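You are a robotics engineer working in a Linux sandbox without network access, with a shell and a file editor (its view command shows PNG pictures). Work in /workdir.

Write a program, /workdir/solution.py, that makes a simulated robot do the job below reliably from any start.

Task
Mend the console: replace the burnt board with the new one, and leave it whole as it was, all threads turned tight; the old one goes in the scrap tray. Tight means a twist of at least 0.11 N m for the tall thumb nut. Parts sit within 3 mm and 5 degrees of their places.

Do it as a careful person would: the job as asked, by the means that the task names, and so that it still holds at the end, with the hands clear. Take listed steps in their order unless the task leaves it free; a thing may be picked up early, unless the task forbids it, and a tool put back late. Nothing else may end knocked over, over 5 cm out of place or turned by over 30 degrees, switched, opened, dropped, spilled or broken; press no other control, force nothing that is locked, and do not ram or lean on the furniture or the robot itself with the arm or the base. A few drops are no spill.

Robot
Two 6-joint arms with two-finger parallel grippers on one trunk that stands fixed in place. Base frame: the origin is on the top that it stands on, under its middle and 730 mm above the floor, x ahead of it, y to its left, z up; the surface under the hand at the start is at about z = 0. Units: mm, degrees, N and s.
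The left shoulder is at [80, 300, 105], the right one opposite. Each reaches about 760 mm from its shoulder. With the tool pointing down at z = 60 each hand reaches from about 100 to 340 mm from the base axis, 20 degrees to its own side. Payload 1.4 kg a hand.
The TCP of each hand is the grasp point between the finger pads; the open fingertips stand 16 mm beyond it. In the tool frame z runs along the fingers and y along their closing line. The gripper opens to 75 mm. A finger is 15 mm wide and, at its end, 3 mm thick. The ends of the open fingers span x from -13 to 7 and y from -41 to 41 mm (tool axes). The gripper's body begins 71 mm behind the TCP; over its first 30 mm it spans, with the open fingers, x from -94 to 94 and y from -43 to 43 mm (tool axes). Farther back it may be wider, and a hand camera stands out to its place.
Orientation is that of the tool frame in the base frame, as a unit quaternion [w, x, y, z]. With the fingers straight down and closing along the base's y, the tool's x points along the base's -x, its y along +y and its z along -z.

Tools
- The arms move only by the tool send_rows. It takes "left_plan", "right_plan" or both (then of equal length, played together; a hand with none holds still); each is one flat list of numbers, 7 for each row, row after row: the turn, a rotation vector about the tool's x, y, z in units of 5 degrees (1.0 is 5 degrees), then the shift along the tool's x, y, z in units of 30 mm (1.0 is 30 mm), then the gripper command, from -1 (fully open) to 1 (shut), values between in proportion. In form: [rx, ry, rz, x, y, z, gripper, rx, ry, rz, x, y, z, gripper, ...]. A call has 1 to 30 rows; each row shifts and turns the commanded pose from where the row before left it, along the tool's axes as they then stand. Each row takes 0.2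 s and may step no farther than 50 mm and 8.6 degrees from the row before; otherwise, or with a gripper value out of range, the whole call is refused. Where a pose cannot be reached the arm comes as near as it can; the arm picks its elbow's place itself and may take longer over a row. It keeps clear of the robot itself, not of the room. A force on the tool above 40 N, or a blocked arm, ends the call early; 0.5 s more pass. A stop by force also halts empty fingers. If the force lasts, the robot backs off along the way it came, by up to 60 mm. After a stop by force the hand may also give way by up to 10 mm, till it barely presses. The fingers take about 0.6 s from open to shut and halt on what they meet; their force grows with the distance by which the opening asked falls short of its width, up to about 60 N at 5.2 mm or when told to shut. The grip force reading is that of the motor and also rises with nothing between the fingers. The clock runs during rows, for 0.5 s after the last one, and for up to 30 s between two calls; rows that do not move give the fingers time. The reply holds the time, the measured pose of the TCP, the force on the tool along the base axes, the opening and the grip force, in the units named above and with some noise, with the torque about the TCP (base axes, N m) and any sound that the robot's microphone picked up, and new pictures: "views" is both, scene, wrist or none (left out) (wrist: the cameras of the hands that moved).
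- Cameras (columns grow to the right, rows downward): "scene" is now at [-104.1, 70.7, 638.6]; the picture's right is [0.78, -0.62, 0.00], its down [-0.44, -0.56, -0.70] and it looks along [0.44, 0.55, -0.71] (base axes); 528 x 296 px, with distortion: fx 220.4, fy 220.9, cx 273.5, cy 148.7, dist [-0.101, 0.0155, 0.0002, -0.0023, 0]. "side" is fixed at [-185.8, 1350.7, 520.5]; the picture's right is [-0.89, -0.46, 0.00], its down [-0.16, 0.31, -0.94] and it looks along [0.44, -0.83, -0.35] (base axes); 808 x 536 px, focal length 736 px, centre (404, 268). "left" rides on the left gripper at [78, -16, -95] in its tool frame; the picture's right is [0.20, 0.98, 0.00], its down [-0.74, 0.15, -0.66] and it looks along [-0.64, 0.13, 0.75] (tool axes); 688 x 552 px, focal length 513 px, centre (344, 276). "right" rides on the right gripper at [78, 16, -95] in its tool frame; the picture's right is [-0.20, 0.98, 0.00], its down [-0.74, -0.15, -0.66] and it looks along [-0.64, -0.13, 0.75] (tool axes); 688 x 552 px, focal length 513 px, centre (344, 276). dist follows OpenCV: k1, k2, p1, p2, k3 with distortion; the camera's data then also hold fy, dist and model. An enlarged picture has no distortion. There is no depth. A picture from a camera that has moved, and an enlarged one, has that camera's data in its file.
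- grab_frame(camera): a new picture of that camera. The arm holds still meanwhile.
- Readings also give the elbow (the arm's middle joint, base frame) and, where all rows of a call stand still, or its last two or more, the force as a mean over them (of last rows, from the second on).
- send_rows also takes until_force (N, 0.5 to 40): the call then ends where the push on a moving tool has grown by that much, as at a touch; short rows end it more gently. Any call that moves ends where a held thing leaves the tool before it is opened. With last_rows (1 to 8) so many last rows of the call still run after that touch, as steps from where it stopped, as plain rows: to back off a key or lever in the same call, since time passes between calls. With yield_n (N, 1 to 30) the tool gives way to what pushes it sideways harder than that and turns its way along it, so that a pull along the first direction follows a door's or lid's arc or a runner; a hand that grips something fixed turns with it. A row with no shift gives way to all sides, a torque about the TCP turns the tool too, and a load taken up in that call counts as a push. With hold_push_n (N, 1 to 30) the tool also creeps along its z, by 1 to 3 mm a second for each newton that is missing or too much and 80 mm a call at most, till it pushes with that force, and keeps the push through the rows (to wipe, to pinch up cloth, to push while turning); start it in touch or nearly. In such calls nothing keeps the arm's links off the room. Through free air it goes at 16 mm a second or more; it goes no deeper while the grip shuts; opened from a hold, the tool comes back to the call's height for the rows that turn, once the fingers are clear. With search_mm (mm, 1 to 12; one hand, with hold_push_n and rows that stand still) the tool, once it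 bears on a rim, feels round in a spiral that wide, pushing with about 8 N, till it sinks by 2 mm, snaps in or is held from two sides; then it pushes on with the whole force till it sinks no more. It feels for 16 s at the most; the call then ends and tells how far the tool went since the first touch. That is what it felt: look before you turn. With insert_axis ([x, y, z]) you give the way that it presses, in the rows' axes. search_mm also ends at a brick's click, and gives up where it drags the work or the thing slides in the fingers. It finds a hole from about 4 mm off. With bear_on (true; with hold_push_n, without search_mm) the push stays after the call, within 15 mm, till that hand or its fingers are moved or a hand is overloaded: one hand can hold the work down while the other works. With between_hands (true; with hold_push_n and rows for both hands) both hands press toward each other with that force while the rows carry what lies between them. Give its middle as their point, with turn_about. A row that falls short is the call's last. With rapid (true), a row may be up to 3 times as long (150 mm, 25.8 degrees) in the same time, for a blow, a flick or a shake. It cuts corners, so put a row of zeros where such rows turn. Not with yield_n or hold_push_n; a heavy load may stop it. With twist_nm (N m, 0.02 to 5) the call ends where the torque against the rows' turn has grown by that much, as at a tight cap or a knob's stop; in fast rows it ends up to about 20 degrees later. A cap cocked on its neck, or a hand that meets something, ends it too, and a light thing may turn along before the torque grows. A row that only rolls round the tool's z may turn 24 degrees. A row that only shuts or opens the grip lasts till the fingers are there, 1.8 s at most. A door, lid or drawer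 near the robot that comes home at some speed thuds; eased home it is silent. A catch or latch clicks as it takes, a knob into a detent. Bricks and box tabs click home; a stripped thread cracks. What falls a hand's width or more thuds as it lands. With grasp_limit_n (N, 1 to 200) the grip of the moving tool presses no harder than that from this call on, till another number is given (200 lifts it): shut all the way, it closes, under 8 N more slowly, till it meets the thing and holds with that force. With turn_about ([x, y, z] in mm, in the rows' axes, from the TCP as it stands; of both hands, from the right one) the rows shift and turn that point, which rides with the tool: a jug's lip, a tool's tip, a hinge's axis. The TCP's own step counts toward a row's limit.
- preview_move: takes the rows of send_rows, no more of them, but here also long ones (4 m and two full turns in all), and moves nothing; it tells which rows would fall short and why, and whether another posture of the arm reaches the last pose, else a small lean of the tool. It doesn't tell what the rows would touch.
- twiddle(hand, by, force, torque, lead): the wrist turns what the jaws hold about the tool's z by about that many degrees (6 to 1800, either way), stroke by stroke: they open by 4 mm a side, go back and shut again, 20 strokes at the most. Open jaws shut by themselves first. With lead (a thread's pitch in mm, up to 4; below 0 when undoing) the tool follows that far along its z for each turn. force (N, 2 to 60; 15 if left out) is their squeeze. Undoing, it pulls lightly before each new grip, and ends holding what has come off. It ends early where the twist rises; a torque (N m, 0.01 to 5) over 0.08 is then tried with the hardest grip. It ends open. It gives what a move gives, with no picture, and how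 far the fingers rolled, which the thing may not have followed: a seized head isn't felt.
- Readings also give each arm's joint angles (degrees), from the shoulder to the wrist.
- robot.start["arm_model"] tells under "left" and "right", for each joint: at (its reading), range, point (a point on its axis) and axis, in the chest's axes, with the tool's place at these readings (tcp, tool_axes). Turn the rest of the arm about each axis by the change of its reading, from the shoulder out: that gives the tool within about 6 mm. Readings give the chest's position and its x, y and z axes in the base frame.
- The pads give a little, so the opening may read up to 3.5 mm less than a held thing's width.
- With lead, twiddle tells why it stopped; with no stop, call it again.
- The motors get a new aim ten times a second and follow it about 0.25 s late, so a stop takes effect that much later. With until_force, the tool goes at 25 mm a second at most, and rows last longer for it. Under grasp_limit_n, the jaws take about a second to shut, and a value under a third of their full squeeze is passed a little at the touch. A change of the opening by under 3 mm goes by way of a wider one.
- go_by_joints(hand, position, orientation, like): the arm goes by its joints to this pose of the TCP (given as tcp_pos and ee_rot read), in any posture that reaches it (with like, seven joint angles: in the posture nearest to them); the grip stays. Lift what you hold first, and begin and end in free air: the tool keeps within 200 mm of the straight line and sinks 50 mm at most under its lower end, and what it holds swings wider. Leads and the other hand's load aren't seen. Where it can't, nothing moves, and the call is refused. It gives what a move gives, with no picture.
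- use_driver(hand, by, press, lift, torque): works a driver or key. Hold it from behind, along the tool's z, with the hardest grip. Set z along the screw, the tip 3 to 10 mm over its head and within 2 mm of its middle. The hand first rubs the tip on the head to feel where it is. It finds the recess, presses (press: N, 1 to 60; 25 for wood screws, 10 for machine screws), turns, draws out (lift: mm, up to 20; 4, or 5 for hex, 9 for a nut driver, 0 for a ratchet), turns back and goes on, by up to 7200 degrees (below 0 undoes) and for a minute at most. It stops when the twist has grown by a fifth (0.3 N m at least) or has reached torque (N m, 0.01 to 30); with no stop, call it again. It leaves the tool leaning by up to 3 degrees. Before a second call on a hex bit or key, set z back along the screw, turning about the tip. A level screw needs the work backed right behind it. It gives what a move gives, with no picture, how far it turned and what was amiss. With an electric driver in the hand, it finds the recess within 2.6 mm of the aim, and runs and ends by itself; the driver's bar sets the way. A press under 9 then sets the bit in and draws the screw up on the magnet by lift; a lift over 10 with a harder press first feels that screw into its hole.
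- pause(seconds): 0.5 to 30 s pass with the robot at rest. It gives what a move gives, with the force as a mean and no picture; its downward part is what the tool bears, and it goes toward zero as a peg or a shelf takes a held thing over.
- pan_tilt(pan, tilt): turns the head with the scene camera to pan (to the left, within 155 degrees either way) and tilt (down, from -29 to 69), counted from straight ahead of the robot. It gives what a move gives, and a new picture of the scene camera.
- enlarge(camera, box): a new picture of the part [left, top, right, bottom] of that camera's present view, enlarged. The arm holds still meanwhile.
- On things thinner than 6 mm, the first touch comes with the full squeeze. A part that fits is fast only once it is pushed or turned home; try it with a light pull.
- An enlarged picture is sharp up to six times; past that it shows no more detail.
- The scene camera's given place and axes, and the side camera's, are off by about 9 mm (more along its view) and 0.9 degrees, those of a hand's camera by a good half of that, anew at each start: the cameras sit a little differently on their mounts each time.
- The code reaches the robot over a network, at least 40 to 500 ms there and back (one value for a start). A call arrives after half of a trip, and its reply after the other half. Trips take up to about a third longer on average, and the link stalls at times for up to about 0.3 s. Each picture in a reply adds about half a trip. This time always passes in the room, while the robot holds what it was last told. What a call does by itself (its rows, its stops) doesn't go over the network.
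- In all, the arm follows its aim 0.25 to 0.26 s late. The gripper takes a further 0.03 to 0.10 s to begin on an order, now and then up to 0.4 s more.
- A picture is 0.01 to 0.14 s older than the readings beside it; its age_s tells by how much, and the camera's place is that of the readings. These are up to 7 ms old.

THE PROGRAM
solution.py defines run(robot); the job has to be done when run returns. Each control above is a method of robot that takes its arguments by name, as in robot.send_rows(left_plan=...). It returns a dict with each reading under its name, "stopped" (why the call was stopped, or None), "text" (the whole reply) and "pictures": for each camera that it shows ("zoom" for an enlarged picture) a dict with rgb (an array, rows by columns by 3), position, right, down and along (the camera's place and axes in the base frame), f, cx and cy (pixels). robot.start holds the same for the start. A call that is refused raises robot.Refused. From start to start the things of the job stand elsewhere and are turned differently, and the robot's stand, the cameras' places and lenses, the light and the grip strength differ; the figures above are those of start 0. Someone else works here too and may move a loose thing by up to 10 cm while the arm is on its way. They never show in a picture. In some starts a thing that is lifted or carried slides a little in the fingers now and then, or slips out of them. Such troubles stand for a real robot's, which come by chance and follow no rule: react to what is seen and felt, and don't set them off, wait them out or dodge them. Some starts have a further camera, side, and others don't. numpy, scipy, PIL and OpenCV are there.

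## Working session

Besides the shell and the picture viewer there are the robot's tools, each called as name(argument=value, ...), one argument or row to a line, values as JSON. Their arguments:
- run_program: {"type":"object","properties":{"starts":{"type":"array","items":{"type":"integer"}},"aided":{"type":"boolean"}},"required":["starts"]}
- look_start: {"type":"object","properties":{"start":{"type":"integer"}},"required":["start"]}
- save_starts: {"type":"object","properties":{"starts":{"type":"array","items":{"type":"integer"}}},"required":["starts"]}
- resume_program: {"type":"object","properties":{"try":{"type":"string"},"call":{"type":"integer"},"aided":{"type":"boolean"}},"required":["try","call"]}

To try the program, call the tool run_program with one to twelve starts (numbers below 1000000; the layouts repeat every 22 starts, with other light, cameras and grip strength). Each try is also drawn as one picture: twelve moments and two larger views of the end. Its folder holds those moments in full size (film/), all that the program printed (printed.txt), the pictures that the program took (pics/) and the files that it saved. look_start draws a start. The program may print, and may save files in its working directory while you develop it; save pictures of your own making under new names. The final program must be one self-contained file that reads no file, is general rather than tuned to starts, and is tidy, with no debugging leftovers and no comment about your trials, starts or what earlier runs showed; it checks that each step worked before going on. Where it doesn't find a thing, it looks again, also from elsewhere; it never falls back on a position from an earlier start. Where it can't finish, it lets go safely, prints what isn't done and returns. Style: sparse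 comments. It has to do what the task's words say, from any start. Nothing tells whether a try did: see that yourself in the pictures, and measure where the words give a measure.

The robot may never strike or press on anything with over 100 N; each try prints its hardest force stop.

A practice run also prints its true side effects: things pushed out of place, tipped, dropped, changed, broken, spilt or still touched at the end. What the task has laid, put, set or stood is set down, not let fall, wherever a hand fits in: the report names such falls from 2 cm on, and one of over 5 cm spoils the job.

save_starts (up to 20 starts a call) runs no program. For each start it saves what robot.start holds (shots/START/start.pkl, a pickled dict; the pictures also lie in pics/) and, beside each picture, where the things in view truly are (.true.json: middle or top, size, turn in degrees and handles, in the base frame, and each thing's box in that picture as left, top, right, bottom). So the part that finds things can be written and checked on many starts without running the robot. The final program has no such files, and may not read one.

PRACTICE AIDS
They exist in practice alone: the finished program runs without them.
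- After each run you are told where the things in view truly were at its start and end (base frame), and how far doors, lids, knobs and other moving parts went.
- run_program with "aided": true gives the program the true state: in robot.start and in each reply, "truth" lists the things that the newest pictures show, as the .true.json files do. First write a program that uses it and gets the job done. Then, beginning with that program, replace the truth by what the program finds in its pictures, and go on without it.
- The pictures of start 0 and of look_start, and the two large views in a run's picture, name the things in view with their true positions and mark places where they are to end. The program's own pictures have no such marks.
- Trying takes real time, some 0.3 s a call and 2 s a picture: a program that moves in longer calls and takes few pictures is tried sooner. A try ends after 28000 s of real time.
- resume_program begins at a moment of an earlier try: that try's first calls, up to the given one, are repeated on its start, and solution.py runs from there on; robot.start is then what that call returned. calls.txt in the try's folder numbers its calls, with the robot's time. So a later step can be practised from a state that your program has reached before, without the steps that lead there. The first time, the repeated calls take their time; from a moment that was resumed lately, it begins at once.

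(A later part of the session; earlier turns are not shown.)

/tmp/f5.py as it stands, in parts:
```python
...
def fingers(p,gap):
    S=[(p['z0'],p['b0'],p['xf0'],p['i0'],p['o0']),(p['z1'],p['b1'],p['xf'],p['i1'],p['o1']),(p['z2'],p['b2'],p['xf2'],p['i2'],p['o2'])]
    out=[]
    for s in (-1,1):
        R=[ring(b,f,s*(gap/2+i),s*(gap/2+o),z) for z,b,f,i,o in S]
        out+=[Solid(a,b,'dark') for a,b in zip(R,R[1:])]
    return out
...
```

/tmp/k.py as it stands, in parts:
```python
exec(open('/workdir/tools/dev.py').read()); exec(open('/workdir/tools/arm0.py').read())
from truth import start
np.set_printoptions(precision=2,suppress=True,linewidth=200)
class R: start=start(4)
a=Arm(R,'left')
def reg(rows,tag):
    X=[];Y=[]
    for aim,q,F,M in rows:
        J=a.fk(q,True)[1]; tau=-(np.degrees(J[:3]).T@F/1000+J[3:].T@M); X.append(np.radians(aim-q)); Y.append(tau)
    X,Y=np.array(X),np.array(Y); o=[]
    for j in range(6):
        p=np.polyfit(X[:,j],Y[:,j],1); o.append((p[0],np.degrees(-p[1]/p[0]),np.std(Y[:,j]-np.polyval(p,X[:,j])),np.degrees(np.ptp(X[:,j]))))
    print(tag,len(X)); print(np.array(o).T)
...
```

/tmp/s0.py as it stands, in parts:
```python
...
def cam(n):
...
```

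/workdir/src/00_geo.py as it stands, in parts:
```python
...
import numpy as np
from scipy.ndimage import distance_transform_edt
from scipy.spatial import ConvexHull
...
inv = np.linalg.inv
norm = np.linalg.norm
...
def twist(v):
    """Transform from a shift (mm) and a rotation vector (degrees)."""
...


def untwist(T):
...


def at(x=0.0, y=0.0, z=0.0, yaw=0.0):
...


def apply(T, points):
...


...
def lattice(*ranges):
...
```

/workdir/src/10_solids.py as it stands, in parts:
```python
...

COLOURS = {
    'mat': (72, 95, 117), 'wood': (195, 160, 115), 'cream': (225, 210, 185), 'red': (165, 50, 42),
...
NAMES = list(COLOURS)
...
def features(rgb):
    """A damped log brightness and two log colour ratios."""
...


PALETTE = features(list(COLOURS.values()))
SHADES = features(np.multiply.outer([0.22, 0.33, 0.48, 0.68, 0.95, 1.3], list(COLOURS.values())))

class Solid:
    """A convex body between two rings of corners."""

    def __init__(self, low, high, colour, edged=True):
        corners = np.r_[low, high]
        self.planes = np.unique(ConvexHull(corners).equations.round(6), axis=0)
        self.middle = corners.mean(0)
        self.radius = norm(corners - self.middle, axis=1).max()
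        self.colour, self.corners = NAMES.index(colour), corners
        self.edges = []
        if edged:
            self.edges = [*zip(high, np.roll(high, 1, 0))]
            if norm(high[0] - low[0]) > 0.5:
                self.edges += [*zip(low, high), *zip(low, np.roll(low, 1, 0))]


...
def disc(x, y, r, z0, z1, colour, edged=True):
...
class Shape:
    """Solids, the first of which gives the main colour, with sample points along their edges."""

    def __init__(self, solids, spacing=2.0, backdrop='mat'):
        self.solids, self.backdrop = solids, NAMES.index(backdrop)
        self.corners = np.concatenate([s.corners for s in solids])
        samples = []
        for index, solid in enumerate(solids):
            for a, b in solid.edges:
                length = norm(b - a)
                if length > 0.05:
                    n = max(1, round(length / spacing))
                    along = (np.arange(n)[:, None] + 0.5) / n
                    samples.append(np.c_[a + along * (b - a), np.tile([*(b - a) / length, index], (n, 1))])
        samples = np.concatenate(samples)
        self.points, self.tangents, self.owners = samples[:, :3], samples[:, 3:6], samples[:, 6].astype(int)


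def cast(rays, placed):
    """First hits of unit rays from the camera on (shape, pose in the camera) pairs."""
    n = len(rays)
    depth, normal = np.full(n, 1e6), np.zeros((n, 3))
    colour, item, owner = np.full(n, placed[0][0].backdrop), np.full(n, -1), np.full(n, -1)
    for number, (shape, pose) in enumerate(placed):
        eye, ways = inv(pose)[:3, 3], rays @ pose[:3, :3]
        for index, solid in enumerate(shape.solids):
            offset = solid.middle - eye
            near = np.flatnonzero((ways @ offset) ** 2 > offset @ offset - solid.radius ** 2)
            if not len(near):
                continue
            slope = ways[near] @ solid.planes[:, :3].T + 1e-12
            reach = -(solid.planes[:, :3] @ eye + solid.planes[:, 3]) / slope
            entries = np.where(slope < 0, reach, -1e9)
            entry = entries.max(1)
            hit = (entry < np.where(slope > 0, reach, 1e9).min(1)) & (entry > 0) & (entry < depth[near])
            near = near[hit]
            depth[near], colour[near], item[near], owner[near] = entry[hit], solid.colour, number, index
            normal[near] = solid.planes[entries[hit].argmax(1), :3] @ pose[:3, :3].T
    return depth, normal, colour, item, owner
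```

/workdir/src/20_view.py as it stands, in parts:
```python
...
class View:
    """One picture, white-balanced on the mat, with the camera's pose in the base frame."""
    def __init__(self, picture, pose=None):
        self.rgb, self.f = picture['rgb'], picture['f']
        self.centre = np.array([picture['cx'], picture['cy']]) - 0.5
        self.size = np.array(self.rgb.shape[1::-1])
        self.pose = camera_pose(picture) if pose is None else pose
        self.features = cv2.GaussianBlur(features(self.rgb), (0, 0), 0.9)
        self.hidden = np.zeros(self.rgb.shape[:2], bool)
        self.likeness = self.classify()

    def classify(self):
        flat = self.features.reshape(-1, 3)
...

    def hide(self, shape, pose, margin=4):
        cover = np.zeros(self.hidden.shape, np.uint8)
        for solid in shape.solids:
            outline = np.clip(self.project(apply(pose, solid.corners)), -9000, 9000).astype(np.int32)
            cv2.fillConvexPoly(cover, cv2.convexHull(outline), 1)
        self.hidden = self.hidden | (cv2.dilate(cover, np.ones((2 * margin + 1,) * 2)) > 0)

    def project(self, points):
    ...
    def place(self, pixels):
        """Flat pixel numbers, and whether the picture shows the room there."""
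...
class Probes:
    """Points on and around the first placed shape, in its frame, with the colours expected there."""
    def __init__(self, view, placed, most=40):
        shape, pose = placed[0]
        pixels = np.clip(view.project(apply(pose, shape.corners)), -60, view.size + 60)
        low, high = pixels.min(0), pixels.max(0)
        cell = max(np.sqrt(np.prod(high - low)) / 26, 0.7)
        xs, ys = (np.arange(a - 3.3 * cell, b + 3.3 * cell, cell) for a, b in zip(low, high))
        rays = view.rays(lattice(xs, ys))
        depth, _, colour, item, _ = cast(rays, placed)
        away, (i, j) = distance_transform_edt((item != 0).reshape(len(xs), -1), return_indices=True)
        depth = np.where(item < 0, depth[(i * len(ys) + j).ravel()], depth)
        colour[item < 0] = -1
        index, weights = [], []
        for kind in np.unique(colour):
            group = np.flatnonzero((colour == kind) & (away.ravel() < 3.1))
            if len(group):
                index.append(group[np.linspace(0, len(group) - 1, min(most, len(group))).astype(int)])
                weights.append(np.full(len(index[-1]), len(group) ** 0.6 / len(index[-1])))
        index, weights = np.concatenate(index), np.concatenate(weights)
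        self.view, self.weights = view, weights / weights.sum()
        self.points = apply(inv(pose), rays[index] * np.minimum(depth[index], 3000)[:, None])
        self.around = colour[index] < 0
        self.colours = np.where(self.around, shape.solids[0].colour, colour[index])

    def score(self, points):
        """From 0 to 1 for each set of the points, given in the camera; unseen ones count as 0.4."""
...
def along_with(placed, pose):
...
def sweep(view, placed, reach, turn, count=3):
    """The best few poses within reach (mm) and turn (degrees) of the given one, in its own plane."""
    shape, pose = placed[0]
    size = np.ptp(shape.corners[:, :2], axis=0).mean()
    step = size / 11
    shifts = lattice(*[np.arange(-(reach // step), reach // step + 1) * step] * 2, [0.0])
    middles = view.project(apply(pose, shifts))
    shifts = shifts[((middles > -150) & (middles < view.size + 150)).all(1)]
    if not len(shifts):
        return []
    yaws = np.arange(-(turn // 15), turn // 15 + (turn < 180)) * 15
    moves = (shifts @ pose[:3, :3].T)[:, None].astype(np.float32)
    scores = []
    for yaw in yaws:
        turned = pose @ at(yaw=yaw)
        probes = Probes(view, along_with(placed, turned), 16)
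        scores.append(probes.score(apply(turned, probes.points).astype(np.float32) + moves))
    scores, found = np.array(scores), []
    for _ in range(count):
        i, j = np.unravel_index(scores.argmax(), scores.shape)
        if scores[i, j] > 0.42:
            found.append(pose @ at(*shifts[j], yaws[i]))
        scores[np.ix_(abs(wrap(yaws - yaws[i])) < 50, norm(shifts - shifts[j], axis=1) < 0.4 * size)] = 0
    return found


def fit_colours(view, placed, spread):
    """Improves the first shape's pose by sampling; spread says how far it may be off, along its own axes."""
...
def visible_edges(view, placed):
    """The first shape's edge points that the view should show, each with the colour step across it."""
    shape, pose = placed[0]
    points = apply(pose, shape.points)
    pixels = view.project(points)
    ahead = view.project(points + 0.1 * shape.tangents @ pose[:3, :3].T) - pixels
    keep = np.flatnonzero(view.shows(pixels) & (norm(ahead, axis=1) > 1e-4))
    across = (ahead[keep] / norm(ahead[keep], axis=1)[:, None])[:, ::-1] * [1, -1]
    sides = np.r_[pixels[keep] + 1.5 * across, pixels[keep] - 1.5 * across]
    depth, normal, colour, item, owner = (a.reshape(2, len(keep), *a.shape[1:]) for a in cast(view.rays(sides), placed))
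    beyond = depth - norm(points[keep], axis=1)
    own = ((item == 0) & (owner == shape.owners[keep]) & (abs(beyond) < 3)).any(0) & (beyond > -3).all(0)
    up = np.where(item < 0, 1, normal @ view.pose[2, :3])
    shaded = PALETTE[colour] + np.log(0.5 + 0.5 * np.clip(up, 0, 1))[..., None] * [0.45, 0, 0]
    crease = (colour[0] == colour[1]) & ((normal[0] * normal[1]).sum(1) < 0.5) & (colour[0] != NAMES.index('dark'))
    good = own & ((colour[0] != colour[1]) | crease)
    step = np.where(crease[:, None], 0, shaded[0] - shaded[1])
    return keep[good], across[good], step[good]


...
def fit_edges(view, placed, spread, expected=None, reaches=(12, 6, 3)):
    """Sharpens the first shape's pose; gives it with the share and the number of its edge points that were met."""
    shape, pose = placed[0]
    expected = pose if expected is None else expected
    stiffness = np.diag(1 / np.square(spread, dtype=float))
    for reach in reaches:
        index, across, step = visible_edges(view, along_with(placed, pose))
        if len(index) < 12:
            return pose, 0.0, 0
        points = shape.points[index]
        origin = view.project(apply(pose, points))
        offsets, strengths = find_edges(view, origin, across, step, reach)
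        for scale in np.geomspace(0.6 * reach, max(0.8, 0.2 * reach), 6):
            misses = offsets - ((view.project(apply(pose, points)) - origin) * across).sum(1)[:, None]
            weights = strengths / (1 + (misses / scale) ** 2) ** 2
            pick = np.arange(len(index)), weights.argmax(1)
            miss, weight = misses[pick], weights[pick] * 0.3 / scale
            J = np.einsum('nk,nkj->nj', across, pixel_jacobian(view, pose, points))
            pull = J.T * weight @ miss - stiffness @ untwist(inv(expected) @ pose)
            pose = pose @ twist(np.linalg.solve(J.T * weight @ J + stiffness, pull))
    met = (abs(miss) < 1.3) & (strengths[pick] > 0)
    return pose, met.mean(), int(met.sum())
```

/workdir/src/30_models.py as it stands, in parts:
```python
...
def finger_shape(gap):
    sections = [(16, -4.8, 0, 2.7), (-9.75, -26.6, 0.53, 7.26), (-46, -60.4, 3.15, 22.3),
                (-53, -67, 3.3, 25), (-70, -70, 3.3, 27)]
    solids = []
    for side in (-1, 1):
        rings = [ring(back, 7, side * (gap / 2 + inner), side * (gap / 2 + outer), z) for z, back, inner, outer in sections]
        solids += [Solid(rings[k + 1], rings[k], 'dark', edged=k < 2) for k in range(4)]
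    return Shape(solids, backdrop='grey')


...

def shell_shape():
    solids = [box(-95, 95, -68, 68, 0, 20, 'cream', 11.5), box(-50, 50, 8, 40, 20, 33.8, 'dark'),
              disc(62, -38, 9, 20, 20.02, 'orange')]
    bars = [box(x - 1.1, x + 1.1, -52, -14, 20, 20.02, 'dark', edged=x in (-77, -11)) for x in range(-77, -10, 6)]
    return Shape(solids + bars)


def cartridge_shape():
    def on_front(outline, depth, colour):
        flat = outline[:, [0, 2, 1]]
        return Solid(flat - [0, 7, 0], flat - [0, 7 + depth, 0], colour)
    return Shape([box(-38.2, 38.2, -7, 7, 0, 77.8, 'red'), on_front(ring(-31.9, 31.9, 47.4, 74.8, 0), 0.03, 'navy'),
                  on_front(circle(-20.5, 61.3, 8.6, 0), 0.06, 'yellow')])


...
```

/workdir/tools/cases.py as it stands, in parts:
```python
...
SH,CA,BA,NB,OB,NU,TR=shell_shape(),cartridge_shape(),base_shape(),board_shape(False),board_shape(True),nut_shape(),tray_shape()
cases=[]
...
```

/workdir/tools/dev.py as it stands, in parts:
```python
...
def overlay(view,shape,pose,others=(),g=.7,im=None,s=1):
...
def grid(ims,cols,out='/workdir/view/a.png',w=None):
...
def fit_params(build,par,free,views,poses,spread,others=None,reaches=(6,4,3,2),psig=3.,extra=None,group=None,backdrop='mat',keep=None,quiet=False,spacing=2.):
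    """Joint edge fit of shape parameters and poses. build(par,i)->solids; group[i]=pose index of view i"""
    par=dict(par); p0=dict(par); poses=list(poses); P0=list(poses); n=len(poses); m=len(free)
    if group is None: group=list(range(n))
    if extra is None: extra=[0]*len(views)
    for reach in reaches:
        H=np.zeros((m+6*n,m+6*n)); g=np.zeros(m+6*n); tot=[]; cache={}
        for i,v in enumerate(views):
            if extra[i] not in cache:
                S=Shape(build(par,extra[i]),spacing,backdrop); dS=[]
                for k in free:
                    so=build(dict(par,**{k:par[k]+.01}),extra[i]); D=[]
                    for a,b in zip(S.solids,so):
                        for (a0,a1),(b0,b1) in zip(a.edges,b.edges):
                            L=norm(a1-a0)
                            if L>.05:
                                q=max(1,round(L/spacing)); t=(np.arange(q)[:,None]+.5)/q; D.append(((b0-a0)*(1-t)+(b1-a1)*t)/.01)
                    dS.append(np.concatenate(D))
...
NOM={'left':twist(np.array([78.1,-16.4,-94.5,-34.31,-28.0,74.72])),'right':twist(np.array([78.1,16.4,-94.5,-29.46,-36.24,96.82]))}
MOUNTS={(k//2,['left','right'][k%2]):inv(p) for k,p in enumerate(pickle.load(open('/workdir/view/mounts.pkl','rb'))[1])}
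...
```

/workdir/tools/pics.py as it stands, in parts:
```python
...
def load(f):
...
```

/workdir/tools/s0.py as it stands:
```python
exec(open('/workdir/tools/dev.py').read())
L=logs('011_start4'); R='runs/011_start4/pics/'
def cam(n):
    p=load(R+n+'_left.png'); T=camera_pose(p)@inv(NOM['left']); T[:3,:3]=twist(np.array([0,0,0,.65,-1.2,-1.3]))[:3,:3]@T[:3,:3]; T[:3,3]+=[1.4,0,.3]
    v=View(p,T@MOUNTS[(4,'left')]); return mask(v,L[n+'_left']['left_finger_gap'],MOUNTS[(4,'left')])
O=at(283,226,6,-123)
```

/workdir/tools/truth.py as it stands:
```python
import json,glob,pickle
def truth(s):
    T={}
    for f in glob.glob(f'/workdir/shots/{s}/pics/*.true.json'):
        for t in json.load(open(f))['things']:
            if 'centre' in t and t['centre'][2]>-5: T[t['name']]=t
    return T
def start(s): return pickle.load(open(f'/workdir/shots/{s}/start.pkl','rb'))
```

```bash
cd /workdir; export OMP_NUM_THREADS=1; sed -i '/^for s in (4/,$d' /tmp/k.py; cat >> /tmp/k.py <<'E'
rec=pickle.load(open('runs/014_start4/rec.pkl','rb'))
reg([(r[1],r[2],np.array(r[3].get('left_mean force',r[3]['left_ft_force'])),np.array(r[3]['left_moment'])) for r in rec],4)
for r in rec[:28]+rec[40:48]: print(r[0],r[1]-r[2],np.array(r[3]['left_tcp_pos']),r[3].get('left_mean force'),r[3]['left_moment'],r[4] or '')
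E
python3 /tmp/k.py
```

```text
4 60
[[67.39 99.5  93.3   8.29  6.47  5.65]
 [ 0.03  0.3   0.56 -0.72 -0.04  0.12]
 [ 0.32  0.74  0.4   0.28  0.11  0.05]
 [ 3.03  3.45  2.71  7.01  7.54  3.79]]
z22 [-0.13  0.85  1.15 -1.13  0.24 -0.52] [333.2 479.8  31.1] [0.09, -0.21, 1.31] [-0.01, 0.06, 0.05] 
z18 [-0.16  0.83  1.18 -1.11  0.25 -0.51] [333.6 479.8  27. ] [0.1, -0.25, 1.21] [0.0, 0.03, 0.0] 
z14 [-0.14  0.98  0.88 -1.04  0.19 -0.5 ] [332.5 479.6  22.7] [0.15, -0.29, 1.37] [0.01, 0.03, 0.03] 
z10 [-0.1   1.06  1.4  -1.71  0.23 -0.39] [332.9 479.9  21.2] [0.55, -1.05, 3.99] [-0.03, 0.07, 0.05] 
z5 [-0.11  1.52  1.92 -2.66  0.19 -0.48] [332.8 479.9  20.9] [0.93, -1.28, 8.85] [-0.05, 0.03, 0.03] 
z0 [-0.25  1.98  2.44 -3.62  0.02 -0.47] [333.  479.7  20.6] [1.32, -1.62, 12.47] [-0.02, 0.05, 0.01] 
z-6 [-0.37  2.63  2.94 -4.68 -0.21 -0.48] [333.  479.7  20.3] [1.6, -2.49, 15.9] [-0.09, 0.08, 0.03] 
z-12 [-0.41  3.42  3.27 -5.63 -0.37 -0.43] [332.7 479.8  20. ] [1.0, -3.56, 19.55] [-0.06, 0.09, 0.03] 
j01 [ 0.2   2.97  2.36 -4.1  -0.88 -0.48] [333.7 478.2  20.2] [0.28, -1.52, 15.09] [-0.1, -0.04, 0.0] 
j0-1 [-1.53  3.11  2.34 -4.03 -0.29 -0.53] [332.7 480.   20.4] [1.73, -4.42, 16.34] [-0.02, 0.11, 0.02] 
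j11 [-0.41  4.02  2.37 -4.07 -0.3  -0.51] [332.8 479.6  20.1] [0.44, -4.0, 17.61] [-0.04, 0.1, 0.02] 
j1-1 [-0.4   2.1   2.38 -4.07 -0.24 -0.5 ] [333.  479.6  20.5] [1.3, -2.79, 14.54] [-0.06, 0.14, 0.0] 
j21 [-0.56  3.5   3.17 -3.39 -0.59 -0.56] [332.4 479.4  20. ] [1.92, -2.94, 18.73] [0.0, 0.04, 0.04] 
j2-1 [-0.54  3.08  0.87 -4.05 -0.56 -0.41] [333.1 479.8  20.6] [-2.73, -4.37, 12.98] [-0.01, -0.04, -0.02] 
j31 [-0.56  3.07  2.28 -1.12 -0.53 -0.56] [332.4 479.2  20.2] [0.81, -2.44, 13.23] [-0.03, -0.02, 0.05] 
j3-1 [-0.53  3.15  2.21 -6.84 -0.56 -0.4 ] [333.1 479.9  20.3] [-0.7, -3.55, 16.6] [-0.13, 0.02, -0.03] 
j41 [-0.74  3.1   2.21 -3.92  1.8  -0.5 ] [332.5 480.3  20.5] [0.48, -3.34, 15.38] [-0.2, -0.04, -0.01] 
j4-1 [-0.78  3.1   2.17 -3.86 -3.7  -0.53] [333.3 478.8  20. ] [-0.39, -1.82, 16.35] [-0.07, -0.01, -0.03] 
j51 [-0.75  3.13  2.17 -3.55 -1.14  0.7 ] [332.5 479.   20.3] [-0.77, -2.25, 15.42] [-0.11, -0.03, -0.09] 
j5-1 [-0.76  3.1   2.24 -4.23 -0.69 -1.83] [333.6 479.9  20.4] [-0.61, -4.06, 16.99] [-0.1, -0.07, 0.05] 
z22 [ 0.04  1.13  1.01 -0.89  0.13  0.55] [402.7 129.   33.4] [0.25, -0.09, 0.96] [-0.02, 0.05, 0.0] 
z18 [ 0.1   1.29  0.73 -0.78  0.12  0.6 ] [402.4 129.7  29.3] [0.1, -0.18, 1.25] [0.03, 0.04, -0.02] 
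z14 [-0.03  1.18  0.93 -0.85  0.13  0.48] [402.6 128.5  25.4] [0.01, 0.21, 1.38] [0.01, 0.05, -0.03] 
z10 [-0.    1.21  1.03 -1.01  0.12  0.5 ] [402.7 128.7  22. ] [0.28, 0.05, 3.11] [0.01, 0.04, -0.05] 
z5 [-0.01  1.49  1.69 -1.96  0.12  0.49] [402.7 128.6  21.8] [1.42, -0.09, 7.12] [0.03, 0.08, -0.01] 
z0 [-0.01  1.81  2.28 -2.87  0.12  0.49] [402.7 128.6  21.6] [2.18, -0.47, 9.91] [0.01, 0.1, -0.02] 
z-6 [ 0.06  2.49  2.55 -3.58  0.17  0.46] [402.7 129.   21.3] [2.37, -1.24, 13.45] [0.05, 0.12, -0.01] 
z-12 [ 0.04  3.03  3.03 -4.47  0.14  0.44] [402.7 128.9  21. ] [1.89, -1.0, 15.9] [0.05, 0.11, -0.04] 
z22 [-0.03  0.57  1.1  -0.83 -0.27  0.6 ] [362.5 422.2  29.3] [0.39, 0.09, 1.1] [0.0, 0.02, -0.02] 
z18 [ 0.    0.75  1.01 -0.82 -0.19  0.61] [362.4 422.1  25.9] [0.64, 0.11, 0.98] [0.01, 0.01, 0.0] 
z14 [-0.05  0.91  0.84 -1.01 -0.23  0.58] [361.2 421.2  22. ] [0.05, -0.08, 2.19] [0.0, 0.03, -0.04] 
z10 [-0.06  1.25  1.33 -1.86 -0.22  0.57] [361.2 421.1  21.8] [0.16, 1.09, 5.91] [-0.05, 0.04, -0.06] 
z5 [ 0.02  1.67  1.92 -2.91  0.04  0.63] [361.3 420.8  21.6] [-0.88, 0.97, 8.82] [-0.04, 0.07, -0.02] 
z0 [ 0.13  2.08  2.38 -3.79  0.41  0.59] [361.6 420.5  20.9] [-1.23, 2.26, 14.38] [0.01, 0.05, -0.08] 
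z-6 [ 0.3   2.9   2.69 -4.68  0.66  0.6 ] [361.4 420.6  20.6] [-2.23, 2.73, 18.13] [0.04, 0.09, -0.07] 
z-12 [ 0.37  3.5   3.37 -6.    0.76  0.67] [361.3 420.7  20.5] [-3.31, 1.88, 20.67] [0.08, 0.17, -0.03] 
```

```bash
cd /workdir
python3 - <<'E'
import re
p='src/10_solids.py'; s=open(p).read()
a=s.index('COLOURS = {'); b=s.index('NAMES =')
s=s[:a]+'''# Red, green, blue in full light, and the share of that light in the deepest shadow
COLOURS = {
    'mat': (72, 95, 117, 0.2), 'wood': (195, 160, 115, 0.25), 'green': (42, 110, 60, 0.15),
    'cream': (225, 210, 185, 0.33), 'red': (165, 48, 41, 0.2), 'orange': (235, 122, 69, 0.4),
    'yellow': (243, 200, 36, 0.3), 'amber': (170, 128, 34, 0.22), 'dark': (58, 56, 55, 0.12),
    'blue': (35, 45, 105, 0.3), 'navy': (40, 42, 66, 0.4), 'grey': (110, 104, 98, 0.55),
    'brown': (70, 48, 28, 0.25), 'ochre': (190, 125, 55, 0.25),
}
'''+s[b:]
a=s.index('PALETTE ='); b=s.index('\n\nclass Solid')
s=s[:a]+'''PALETTE = features([c[:3] for c in COLOURS.values()])
SHADES = features([np.outer(np.geomspace(c[3], 1.25, 6), c[:3]) for c in COLOURS.values()]).swapaxes(0, 1)
'''+s[b:]
s=s.replace("def __init__(self, solids, spacing=2.0, backdrop='mat'):\n        self.solids, self.backdrop = solids, NAMES.index(backdrop)\n","def __init__(self, solids, spacing=2.0):\n        self.solids = solids\n")
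s=s.replace("colour, item, owner = np.full(n, placed[0][0].backdrop), np.full(n, -1), np.full(n, -1)","colour, item, owner = np.full((3, n), -1)")
open(p,'w').write(s)
p='src/20_view.py'; s=open(p).read()
s=s.replace("""        self.likeness = self.classify()
""","""        self.likeness = self.classify()
        self.ground = np.argmax([self.blurred(name, 25) for name in NAMES[:3]], 0).ravel()
""")
s=s.replace("""    def hide(self""","""    def blurred(self, name, width):
        return cv2.blur(self.likeness[NAMES.index(name)].reshape(self.hidden.shape), (width, width))

    def hide(self""")
s=s.replace("""        colour[item < 0] = -1
        index, weights = [], []
        for kind in np.unique(colour):
            group = np.flatnonzero((colour == kind) & (away.ravel() < 3.1))
""","""        broad = np.array([np.ptp(s.corners[:, :2], axis=0).min() > 2.5 or s.corners[:, 2].ptp() > 1 for s in shape.solids])
        usable = (away.ravel() < 3.1) & broad[np.where(item == 0, owner, 0)]
        index, weights = [], []
        for kind in np.unique(colour):
            group = np.flatnonzero((colour == kind) & usable)
""").replace("s.corners[:, 2].ptp()","np.ptp(s.corners[:, 2])").replace("depth, _, colour, item, _ = cast(rays, placed)","depth, _, colour, item, owner = cast(rays, placed)")
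s=s.replace("""    beyond = depth - norm(points[keep], axis=1)
""","""    colour = np.where(item < 0, view.ground[view.place(pixels[keep])[0]], colour)
    beyond = depth - norm(points[keep], axis=1)
""")
s=s.replace("""    shifts = shifts[((middles > -150) & (middles < view.size + 150)).all(1)]
""","""    number, shown = view.place(middles)
    width = int(size * view.f / pose[2, 3]) + 1
    likely = view.blurred(NAMES[shape.solids[0].colour], width).ravel()[number] > 0.12
    shifts = shifts[np.where(shown, likely, ((middles > -width / 2) & (middles < view.size + width / 2)).all(1))]
""")
s+='''

def locate(view, placed, spread, reach=0):
    """The first shape's pose near the given one, or within reach of it and turned any way; None if it isn't there."""
    best, best_share = None, 0.62
    for far in (0, reach)[:1 + bool(reach)]:
        for start in sweep(view, placed, far, 180) if far else [placed[0][1]]:
            for rough in (start, fit_colours(view, along_with(placed, start), spread)[0]):
                pose, share, count = fit_edges(view, along_with(placed, rough), spread, start)
                probes = Probes(view, along_with(placed, pose))
                if share > best_share and count > 25 and probes.score(apply(pose, probes.points)) > 0.45:
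                    best, best_share = pose, share
        if best_share > 0.78:
            break
    return best
'''
open(p,'w').write(s)
p='src/30_models.py'; s=open(p).read()
s=s.replace("return Shape(solids, backdrop='grey')","return Shape(solids)")
open(p,'w').write(s)
E
sed -i 's/Shape(build(par,extra\[i\]),spacing,backdrop)/Shape(build(par,extra[i]),spacing)/' tools/dev.py
cat > /tmp/t3.py <<'E'
exec(open('/workdir/tools/cases.py').read())
rng=np.random.default_rng(1); sp=np.array([8,8,4,2,2,5.])
for n,pl in cases:
    v=cam(n); pl=[(s,inv(v.pose)@p) for s,p in pl]
    g,sh,cnt=fit_edges(v,pl,sp); pr=Probes(v,along_with(pl,g)); o=''; t=time.time()
    for k in range(12):
        far=k>=6
        d=np.r_[rng.uniform(-1,1,2)*(70 if far else 18),rng.normal(0,[3,1.5,1.5]),rng.uniform(-1,1)*(180 if far else 8)]
        p=locate(v,along_with(pl,g@at(*d[:3],d[5])@twist(np.r_[0,0,0,d[3:5],0])),sp,120)
        if p is None: o+=' -'; continue
        e=untwist(inv(g)@p)
        if pl[0][0] is TR and abs(e[5])>90: e=untwist(inv(g)@p@at(yaw=180))
        o+=' .' if norm(e[:3])<2 and norm(e[3:])<1.5 else f' X{norm(e[:3]):.0f}/{norm(e[3:]):.0f}'
    print(n,round(sh,2),cnt,round(pr.score(apply(g,pr.points)),2),o,round((time.time()-t)/12,2))
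E
export OMP_NUM_THREADS=1; python3 /tmp/t3.py
```

```text
002 0.99 251 0.72  . . . . . . . . - - - . 0.2
003 1.0 273 0.66  . . . . . . . . - . . . 0.25
005 0.96 411 0.73  . . - . . . - - - - - . 0.34
006 0.92 274 0.68  - - . . - . . . - - - . 0.41
008 1.0 212 0.7  . . . . . . - - - . . . 0.27
009 0.99 193 0.63  . . . . . . - . . - . . 0.2
011 0.93 322 0.64  . . . . . . - X13/0 . X19/0 . . 0.24
012 0.98 170 0.64  . . . . . . - . . . - . 0.24
015 0.88 507 0.65  . . . . . . . . . . . . 0.21
016 0.91 498 0.62  . . . . . . . . . . . . 0.27
017 0.9 536 0.71  . . . . . . . . . . . . 0.28
019 0.81 467 0.63  . . . . . . . . . . . . 0.3
020 0.84 487 0.63  . . . . . . - . . . . . 0.24
022 0.85 516 0.55  . . . . . . . . . . . . 0.26
025 0.87 90 0.69  X5/1 X4/3 - X5/1 X4/3 X4/1 X3/2 X5/1 X3/2 X4/1 X5/2 - 0.12
026 0.79 67 0.6  - - - X2/3 - X3/1 X8/3 - - - - X3/1 0.15
079 0.9 549 0.63  . . . . . . - - . . . - 0.38
080 0.86 489 0.6  . . . . . . . . - . - - 0.34
082 0.89 651 0.65  . . . . . . - . . . - . 0.43
083 0.89 372 0.58  . . . . . X4/1 . . . - . - 0.34
085 0.9 320 0.58  . . . . . . . - - . . . 0.31
088 0.82 401 0.58  . . . . . . . - - - . . 0.31
090 0.77 376 0.55  . . . . . - - - - X4/1 - . 0.47
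```

```bash
cd /workdir; python3 - <<'E'
p='src/20_view.py'; s=open(p).read()
s=s.replace("""    met = (abs(miss) < 1.3) & (strengths[pick] > 0)
    return pose, met.mean(), int(met.sum())
""","""    met = (abs(miss) < 1.3) & (strengths[pick] > 0)
    flat = J[:, :2]
    shares = eigvalsh(flat[met].T @ flat[met], flat.T @ flat + 20 * np.eye(2))
    return pose, shares.min()
""").replace("return pose, 0.0, 0\n","return pose, 0.0\n").replace('''gives it with the share and the number of its edge points that were met.''','''gives it with the share of its edges that were met, in the worst direction.''')
s=s[:s.index('def locate')]+'''def locate(view, placed, spread, reach=0):
    """The first shape's pose near the given one, or within reach of it and turned any way; None if it isn't there."""
    guess, random = placed[0][1], np.random.default_rng(0)

    def starts():
        yield guess, guess
        rough = fit_colours(view, placed, spread)[0]
        yield rough, guess
        for far in sweep(view, placed, reach, 180) if reach else []:
            yield fit_colours(view, along_with(placed, far), spread)[0], far
        for way in np.radians(np.arange(0, 720, 45)):
            yield rough @ at(*spread[:2] * [np.cos(way), np.sin(way)] * (1 + way // 6.28)), guess

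    best, best_share = None, 0.5
    for count, (start, expected) in enumerate(starts()):
        pose, share = fit_edges(view, along_with(placed, start), spread, expected)
        if share > best_share:
            probes = Probes(view, along_with(placed, pose))
            if probes.score(apply(pose, probes.points)) > 0.45:
                best, best_share = pose, share
        if count and best_share > 0.75:
            break
    return best, best_share
'''
s=s.replace("guess, random = placed[0][1], np.random.default_rng(0)","guess = placed[0][1]")
open(p,'w').write(s)
p='src/00_geo.py'; s=open(p).read()
s=s.replace("from scipy.ndimage","from scipy.linalg import eigvalsh\nfrom scipy.ndimage"); open(p,'w').write(s)
p='/tmp/t3.py'; s=open(p).read()
s=s.replace("g,sh,cnt=","g,sh=").replace("round(sh,2),cnt,","round(sh,2),").replace("p=locate(","p,q=locate(").replace("norm(e[3:]):.0f}'","norm(e[3:]):.0f}({q:.2f})'")
open(p,'w').write(s)
E
export OMP_NUM_THREADS=1; python3 /tmp/t3.py
```

```text
002 0.96 0.72  . . . . . . . . - - - . 0.23
003 0.97 0.66  . . . . . . . . - . . . 0.21
005 0.91 0.73  . . - . . . - - - - - . 0.4
006 0.81 0.68  X18/1(0.55) . . . X5/4(0.51) . - - X5/5(0.51) - - X18/0(0.55) 0.54
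008 0.96 0.7  . . . . . . - - - . . . 0.27
009 0.96 0.63  . . . . . . - . . - . . 0.2
011 0.63 0.64  X12/0(0.71) X12/0(0.71) X18/0(0.72) X18/0(0.72) X18/0(0.72) X12/0(0.71) - - . - . . 0.67
012 0.89 0.64  . . . . . . - . . . - . 0.23
015 0.84 0.65  . . . . . . . . . . . . 0.17
016 0.88 0.62  . . . . . . . . . . . . 0.18
017 0.87 0.71  . . . . . . . . . . . . 0.19
019 0.73 0.63  . . . . . . . . . . . . 0.63
020 0.83 0.63  . . . . . . - . . . . . 0.2
022 0.84 0.55  . . . . . . . . . . . . 0.15
025 0.74 0.69  X5/1(0.75) X4/4(0.68) X5/1(0.75) X5/1(0.80) X4/1(0.75) X3/1(0.76) X3/2(0.60) X5/1(0.75) X3/2(0.62) X4/1(0.75) X5/2(0.75) - 0.19
026 0.6 0.6  X4/1(0.80) X3/1(0.61) X3/2(0.50) X3/2(0.79) X4/1(0.78) X2/0(0.70) X8/3(0.56) - - - X5/2(0.53) X3/1(0.80) 0.23
079 0.78 0.63  . . . . . . - - . . . - 0.38
080 0.77 0.6  . . . . . . . . - . - - 0.38
082 0.87 0.65  . . . . . . - . . . - . 0.35
083 0.83 0.58  . . . . . X4/1(0.67) . . . - . - 0.33
085 0.82 0.58  . . . . . . . - - . . . 0.29
088 0.74 0.58  . . . . . . . - - - . . 0.76
090 0.74 0.55  . . . . . . - - - X4/1(0.62) - . 0.55
```

```bash
cd /workdir; export OMP_NUM_THREADS=1; cat > /tmp/t4.py <<'E'
exec(open('/workdir/tools/cases.py').read())
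ims=[]
for n in '005 011 067 002'.split():
    v=cam(n); pl=[(SH,O@at(0,0,24))]+([(CA,O@at(0,24,12))] if n<'06' else [])+[(BA,O)]; pl=[(s,inv(v.pose)@p) for s,p in pl]
    g,sh=fit_edges(v,pl,[8,8,4,2,2,5.]); print(n,sh)
    ims.append(overlay(v,SH,g,along_with(pl,g)[1:],s=2)[:760,220:1180])
grid(ims,2)
E
python3 /tmp/t4.py
```

```text
005 0.9052393682610184
011 0.6333280771833597
067 0.7619424306001232
002 0.9554683836114326
```

View /workdir/view/a.png

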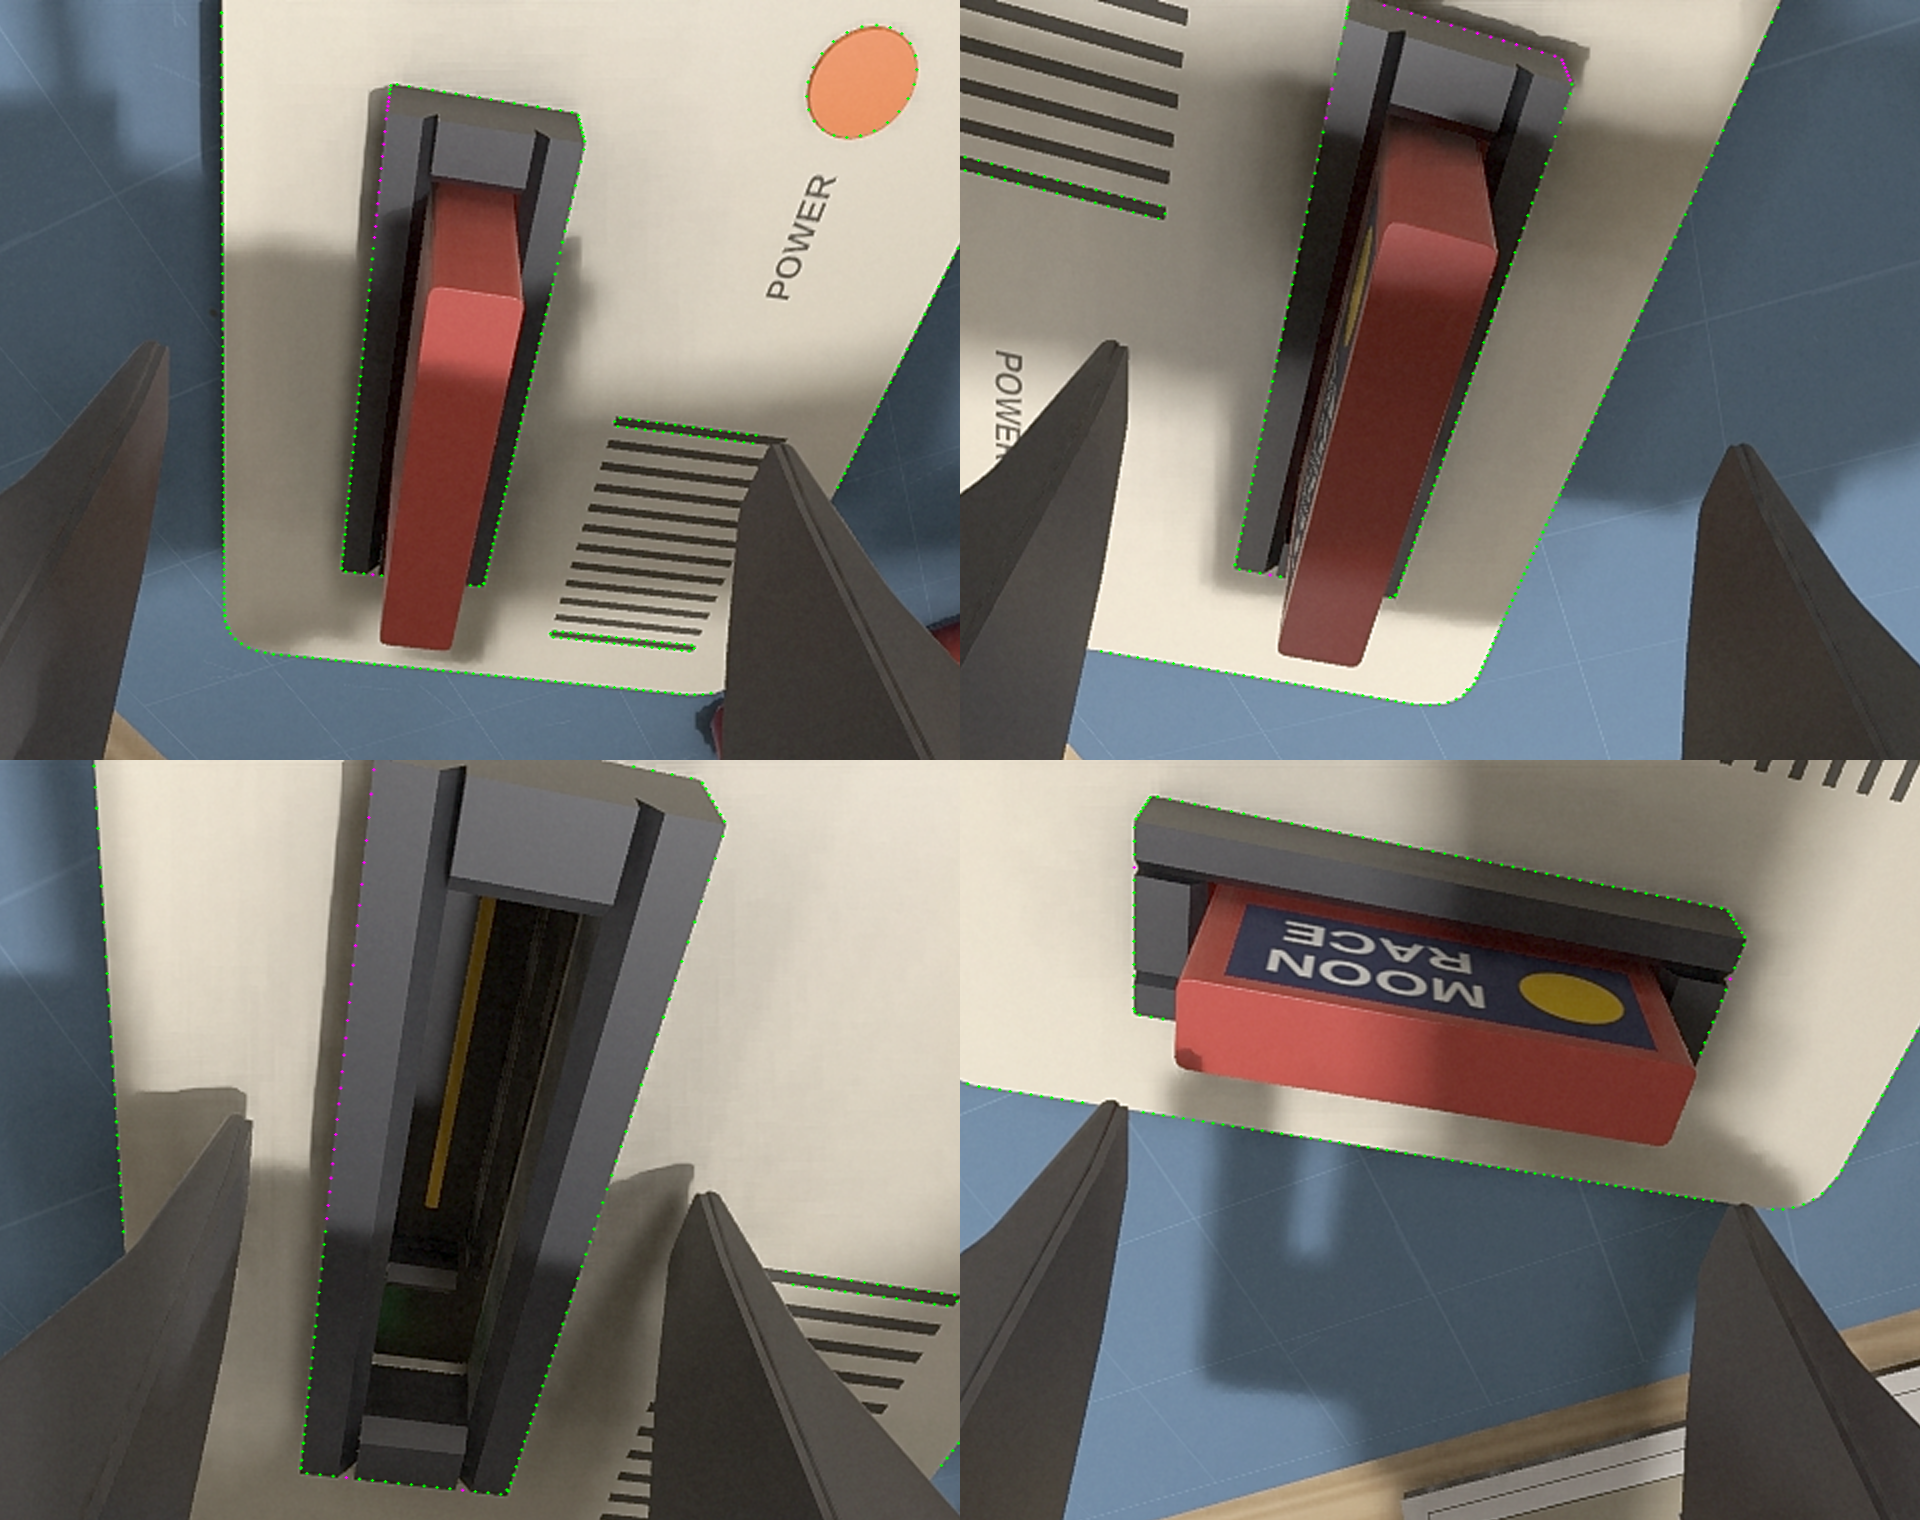

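```bash
cd /workdir; python3 - <<'E'
p='src/20_view.py'; s=open(p).read()
a=s.index("        broad = "); b=s.index("        index, weights = [], []")
s=s[:a]+s[b:]
s=s.replace("(colour == kind) & usable","(colour == kind) & (away.ravel() < 3.1)").replace("depth, _, colour, item, owner = cast(rays, placed)","depth, _, colour, item, _ = cast(rays, placed)")
s+='''

def locate_fingers(view, fingers, nominal):
    """The tool's pose in its own camera, from a picture of the open fingers."""
    index, across, step = visible_edges(view, [(fingers, nominal)])
    light = cv2.GaussianBlur(view.features[..., 0], (0, 0), 2.5)
    slope = np.dstack([cv2.Sobel(light, -1, 1, 0), cv2.Sobel(light, -1, 0, 1)]) / 8
    shifts = lattice(np.arange(-12, 12.1, 0.8), np.arange(-12, 12.1, 0.8), np.arange(-21, 21.1, 1.5))
    pixels = view.project(apply(nominal, fingers.points[index]) + shifts[:, None])
    x, y = np.clip(pixels, 0, view.size - 1).round().astype(int).T
    scores = np.clip((slope[y, x] * (across * np.sign(step[:, :1]))[:, None]).sum(2), -0.005, 0.015).mean(0)
    return fit_edges(view, [(fingers, at(*shifts[scores.argmax()]) @ nominal)], [5, 5, 5, 0.35, 0.35, 0.35], reaches=(10, 6, 3, 2))
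'''
open(p,'w').write(s)
p='src/30_models.py'; s=open(p).read()
a=s.index("def shell_shape"); b=s.index("def cartridge_shape")
s=s[:a]+'''def shell_shape():
    return Shape([box(-95, 95, -68, 68, 0, 20, 'cream', 11.5), box(-50, 50, 8, 40, 20, 33.8, 'dark'),
                  disc(62, -38, 9, 20, 20.02, 'orange')])


'''+s[b:]
open(p,'w').write(s)
E
export OMP_NUM_THREADS=1; python3 /tmp/t3.py | head -8; cat > /tmp/t5.py <<'E'
exec(open('/workdir/tools/dev.py').read())
from truth import start
import time
o=[]
for s in range(22):
    st=start(s)
    for h in ('left','right'):
        v=View(st['pictures'][h]); t=time.time(); p,sh=locate_fingers(v,finger_shape(75),inv(NOM[h])); e=untwist(p@MOUNTS[(s,h)]); e2=untwist(inv(inv(MOUNTS[(s,h)]))@p)
        o.append(np.r_[sh,norm(e2[:3]),norm(e2[3:]),time.time()-t])
o=np.array(o); print(o.T)
E
python3 /tmp/t5.py
```

```text
002 0.95 0.7  . . . . . . . . . - X77/89(0.52) . 0.22
003 0.97 0.65  . . . . . . . . - . . . 0.2
005 0.9 0.74  . . . . . . - - . . . . 0.23
006 0.81 0.69  . . . . . . . . . . - X0/180(0.58) 0.17
008 0.94 0.7  . . . . . . - - - . - - 0.25
009 0.96 0.62  . . . . . . . . . - . . 0.19
011 0.29 0.61  - X13/5(0.51) - X3/1(0.67) - - - - - - - - 0.57
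012 0.89 0.6  . . . . . . - - . . - X37/90(0.51) 0.24
[[0.82 0.94 0.88 0.65 0.73 0.89 0.92 0.97 0.87 0.97 0.92 0.97 0.93 0.95 0.92 0.97 0.97 0.96 0.87 0.96 0.84 0.96 0.92 0.95 0.79 0.93 0.69 0.7  0.86 0.79 0.91 0.95 0.92 0.95 0.96 0.97 0.9  0.79 0.81
  0.93 0.94 0.98 0.89 0.95]
 [0.34 0.3  0.18 0.24 0.34 0.24 0.38 0.16 0.24 0.36 0.3  0.24 0.33 0.31 0.35 0.29 0.23 0.34 0.44 0.36 0.34 0.22 0.29 0.25 0.33 0.13 0.31 0.27 0.37 0.35 0.4  0.29 0.29 0.18 0.25 0.35 0.22 0.37 0.23
  0.25 0.28 0.21 0.27 0.23]
 [0.58 0.28 0.21 0.42 0.79 0.2  0.6  0.15 0.12 0.16 0.06 0.37 0.24 0.11 0.46 0.2  0.23 0.28 0.44 0.46 0.2  0.29 0.15 0.15 0.37 0.15 0.54 0.1  0.28 0.32 0.41 0.12 0.48 0.15 0.33 0.23 0.11 0.45 0.24
  0.12 0.09 0.11 0.18 0.2 ]
 [0.57 0.53 0.64 0.54 0.57 0.61 0.53 0.59 0.78 0.75 0.72 0.6  0.56 0.53 0.53 0.51 0.52 0.5  0.7  0.57 0.56 0.53 0.51 0.5  0.52 0.54 0.57 0.56 0.53 0.51 0.53 0.53 0.62 0.52 0.51 0.63 0.54 0.58 0.63
  0.55 0.58 0.52 0.6  0.52]]
```

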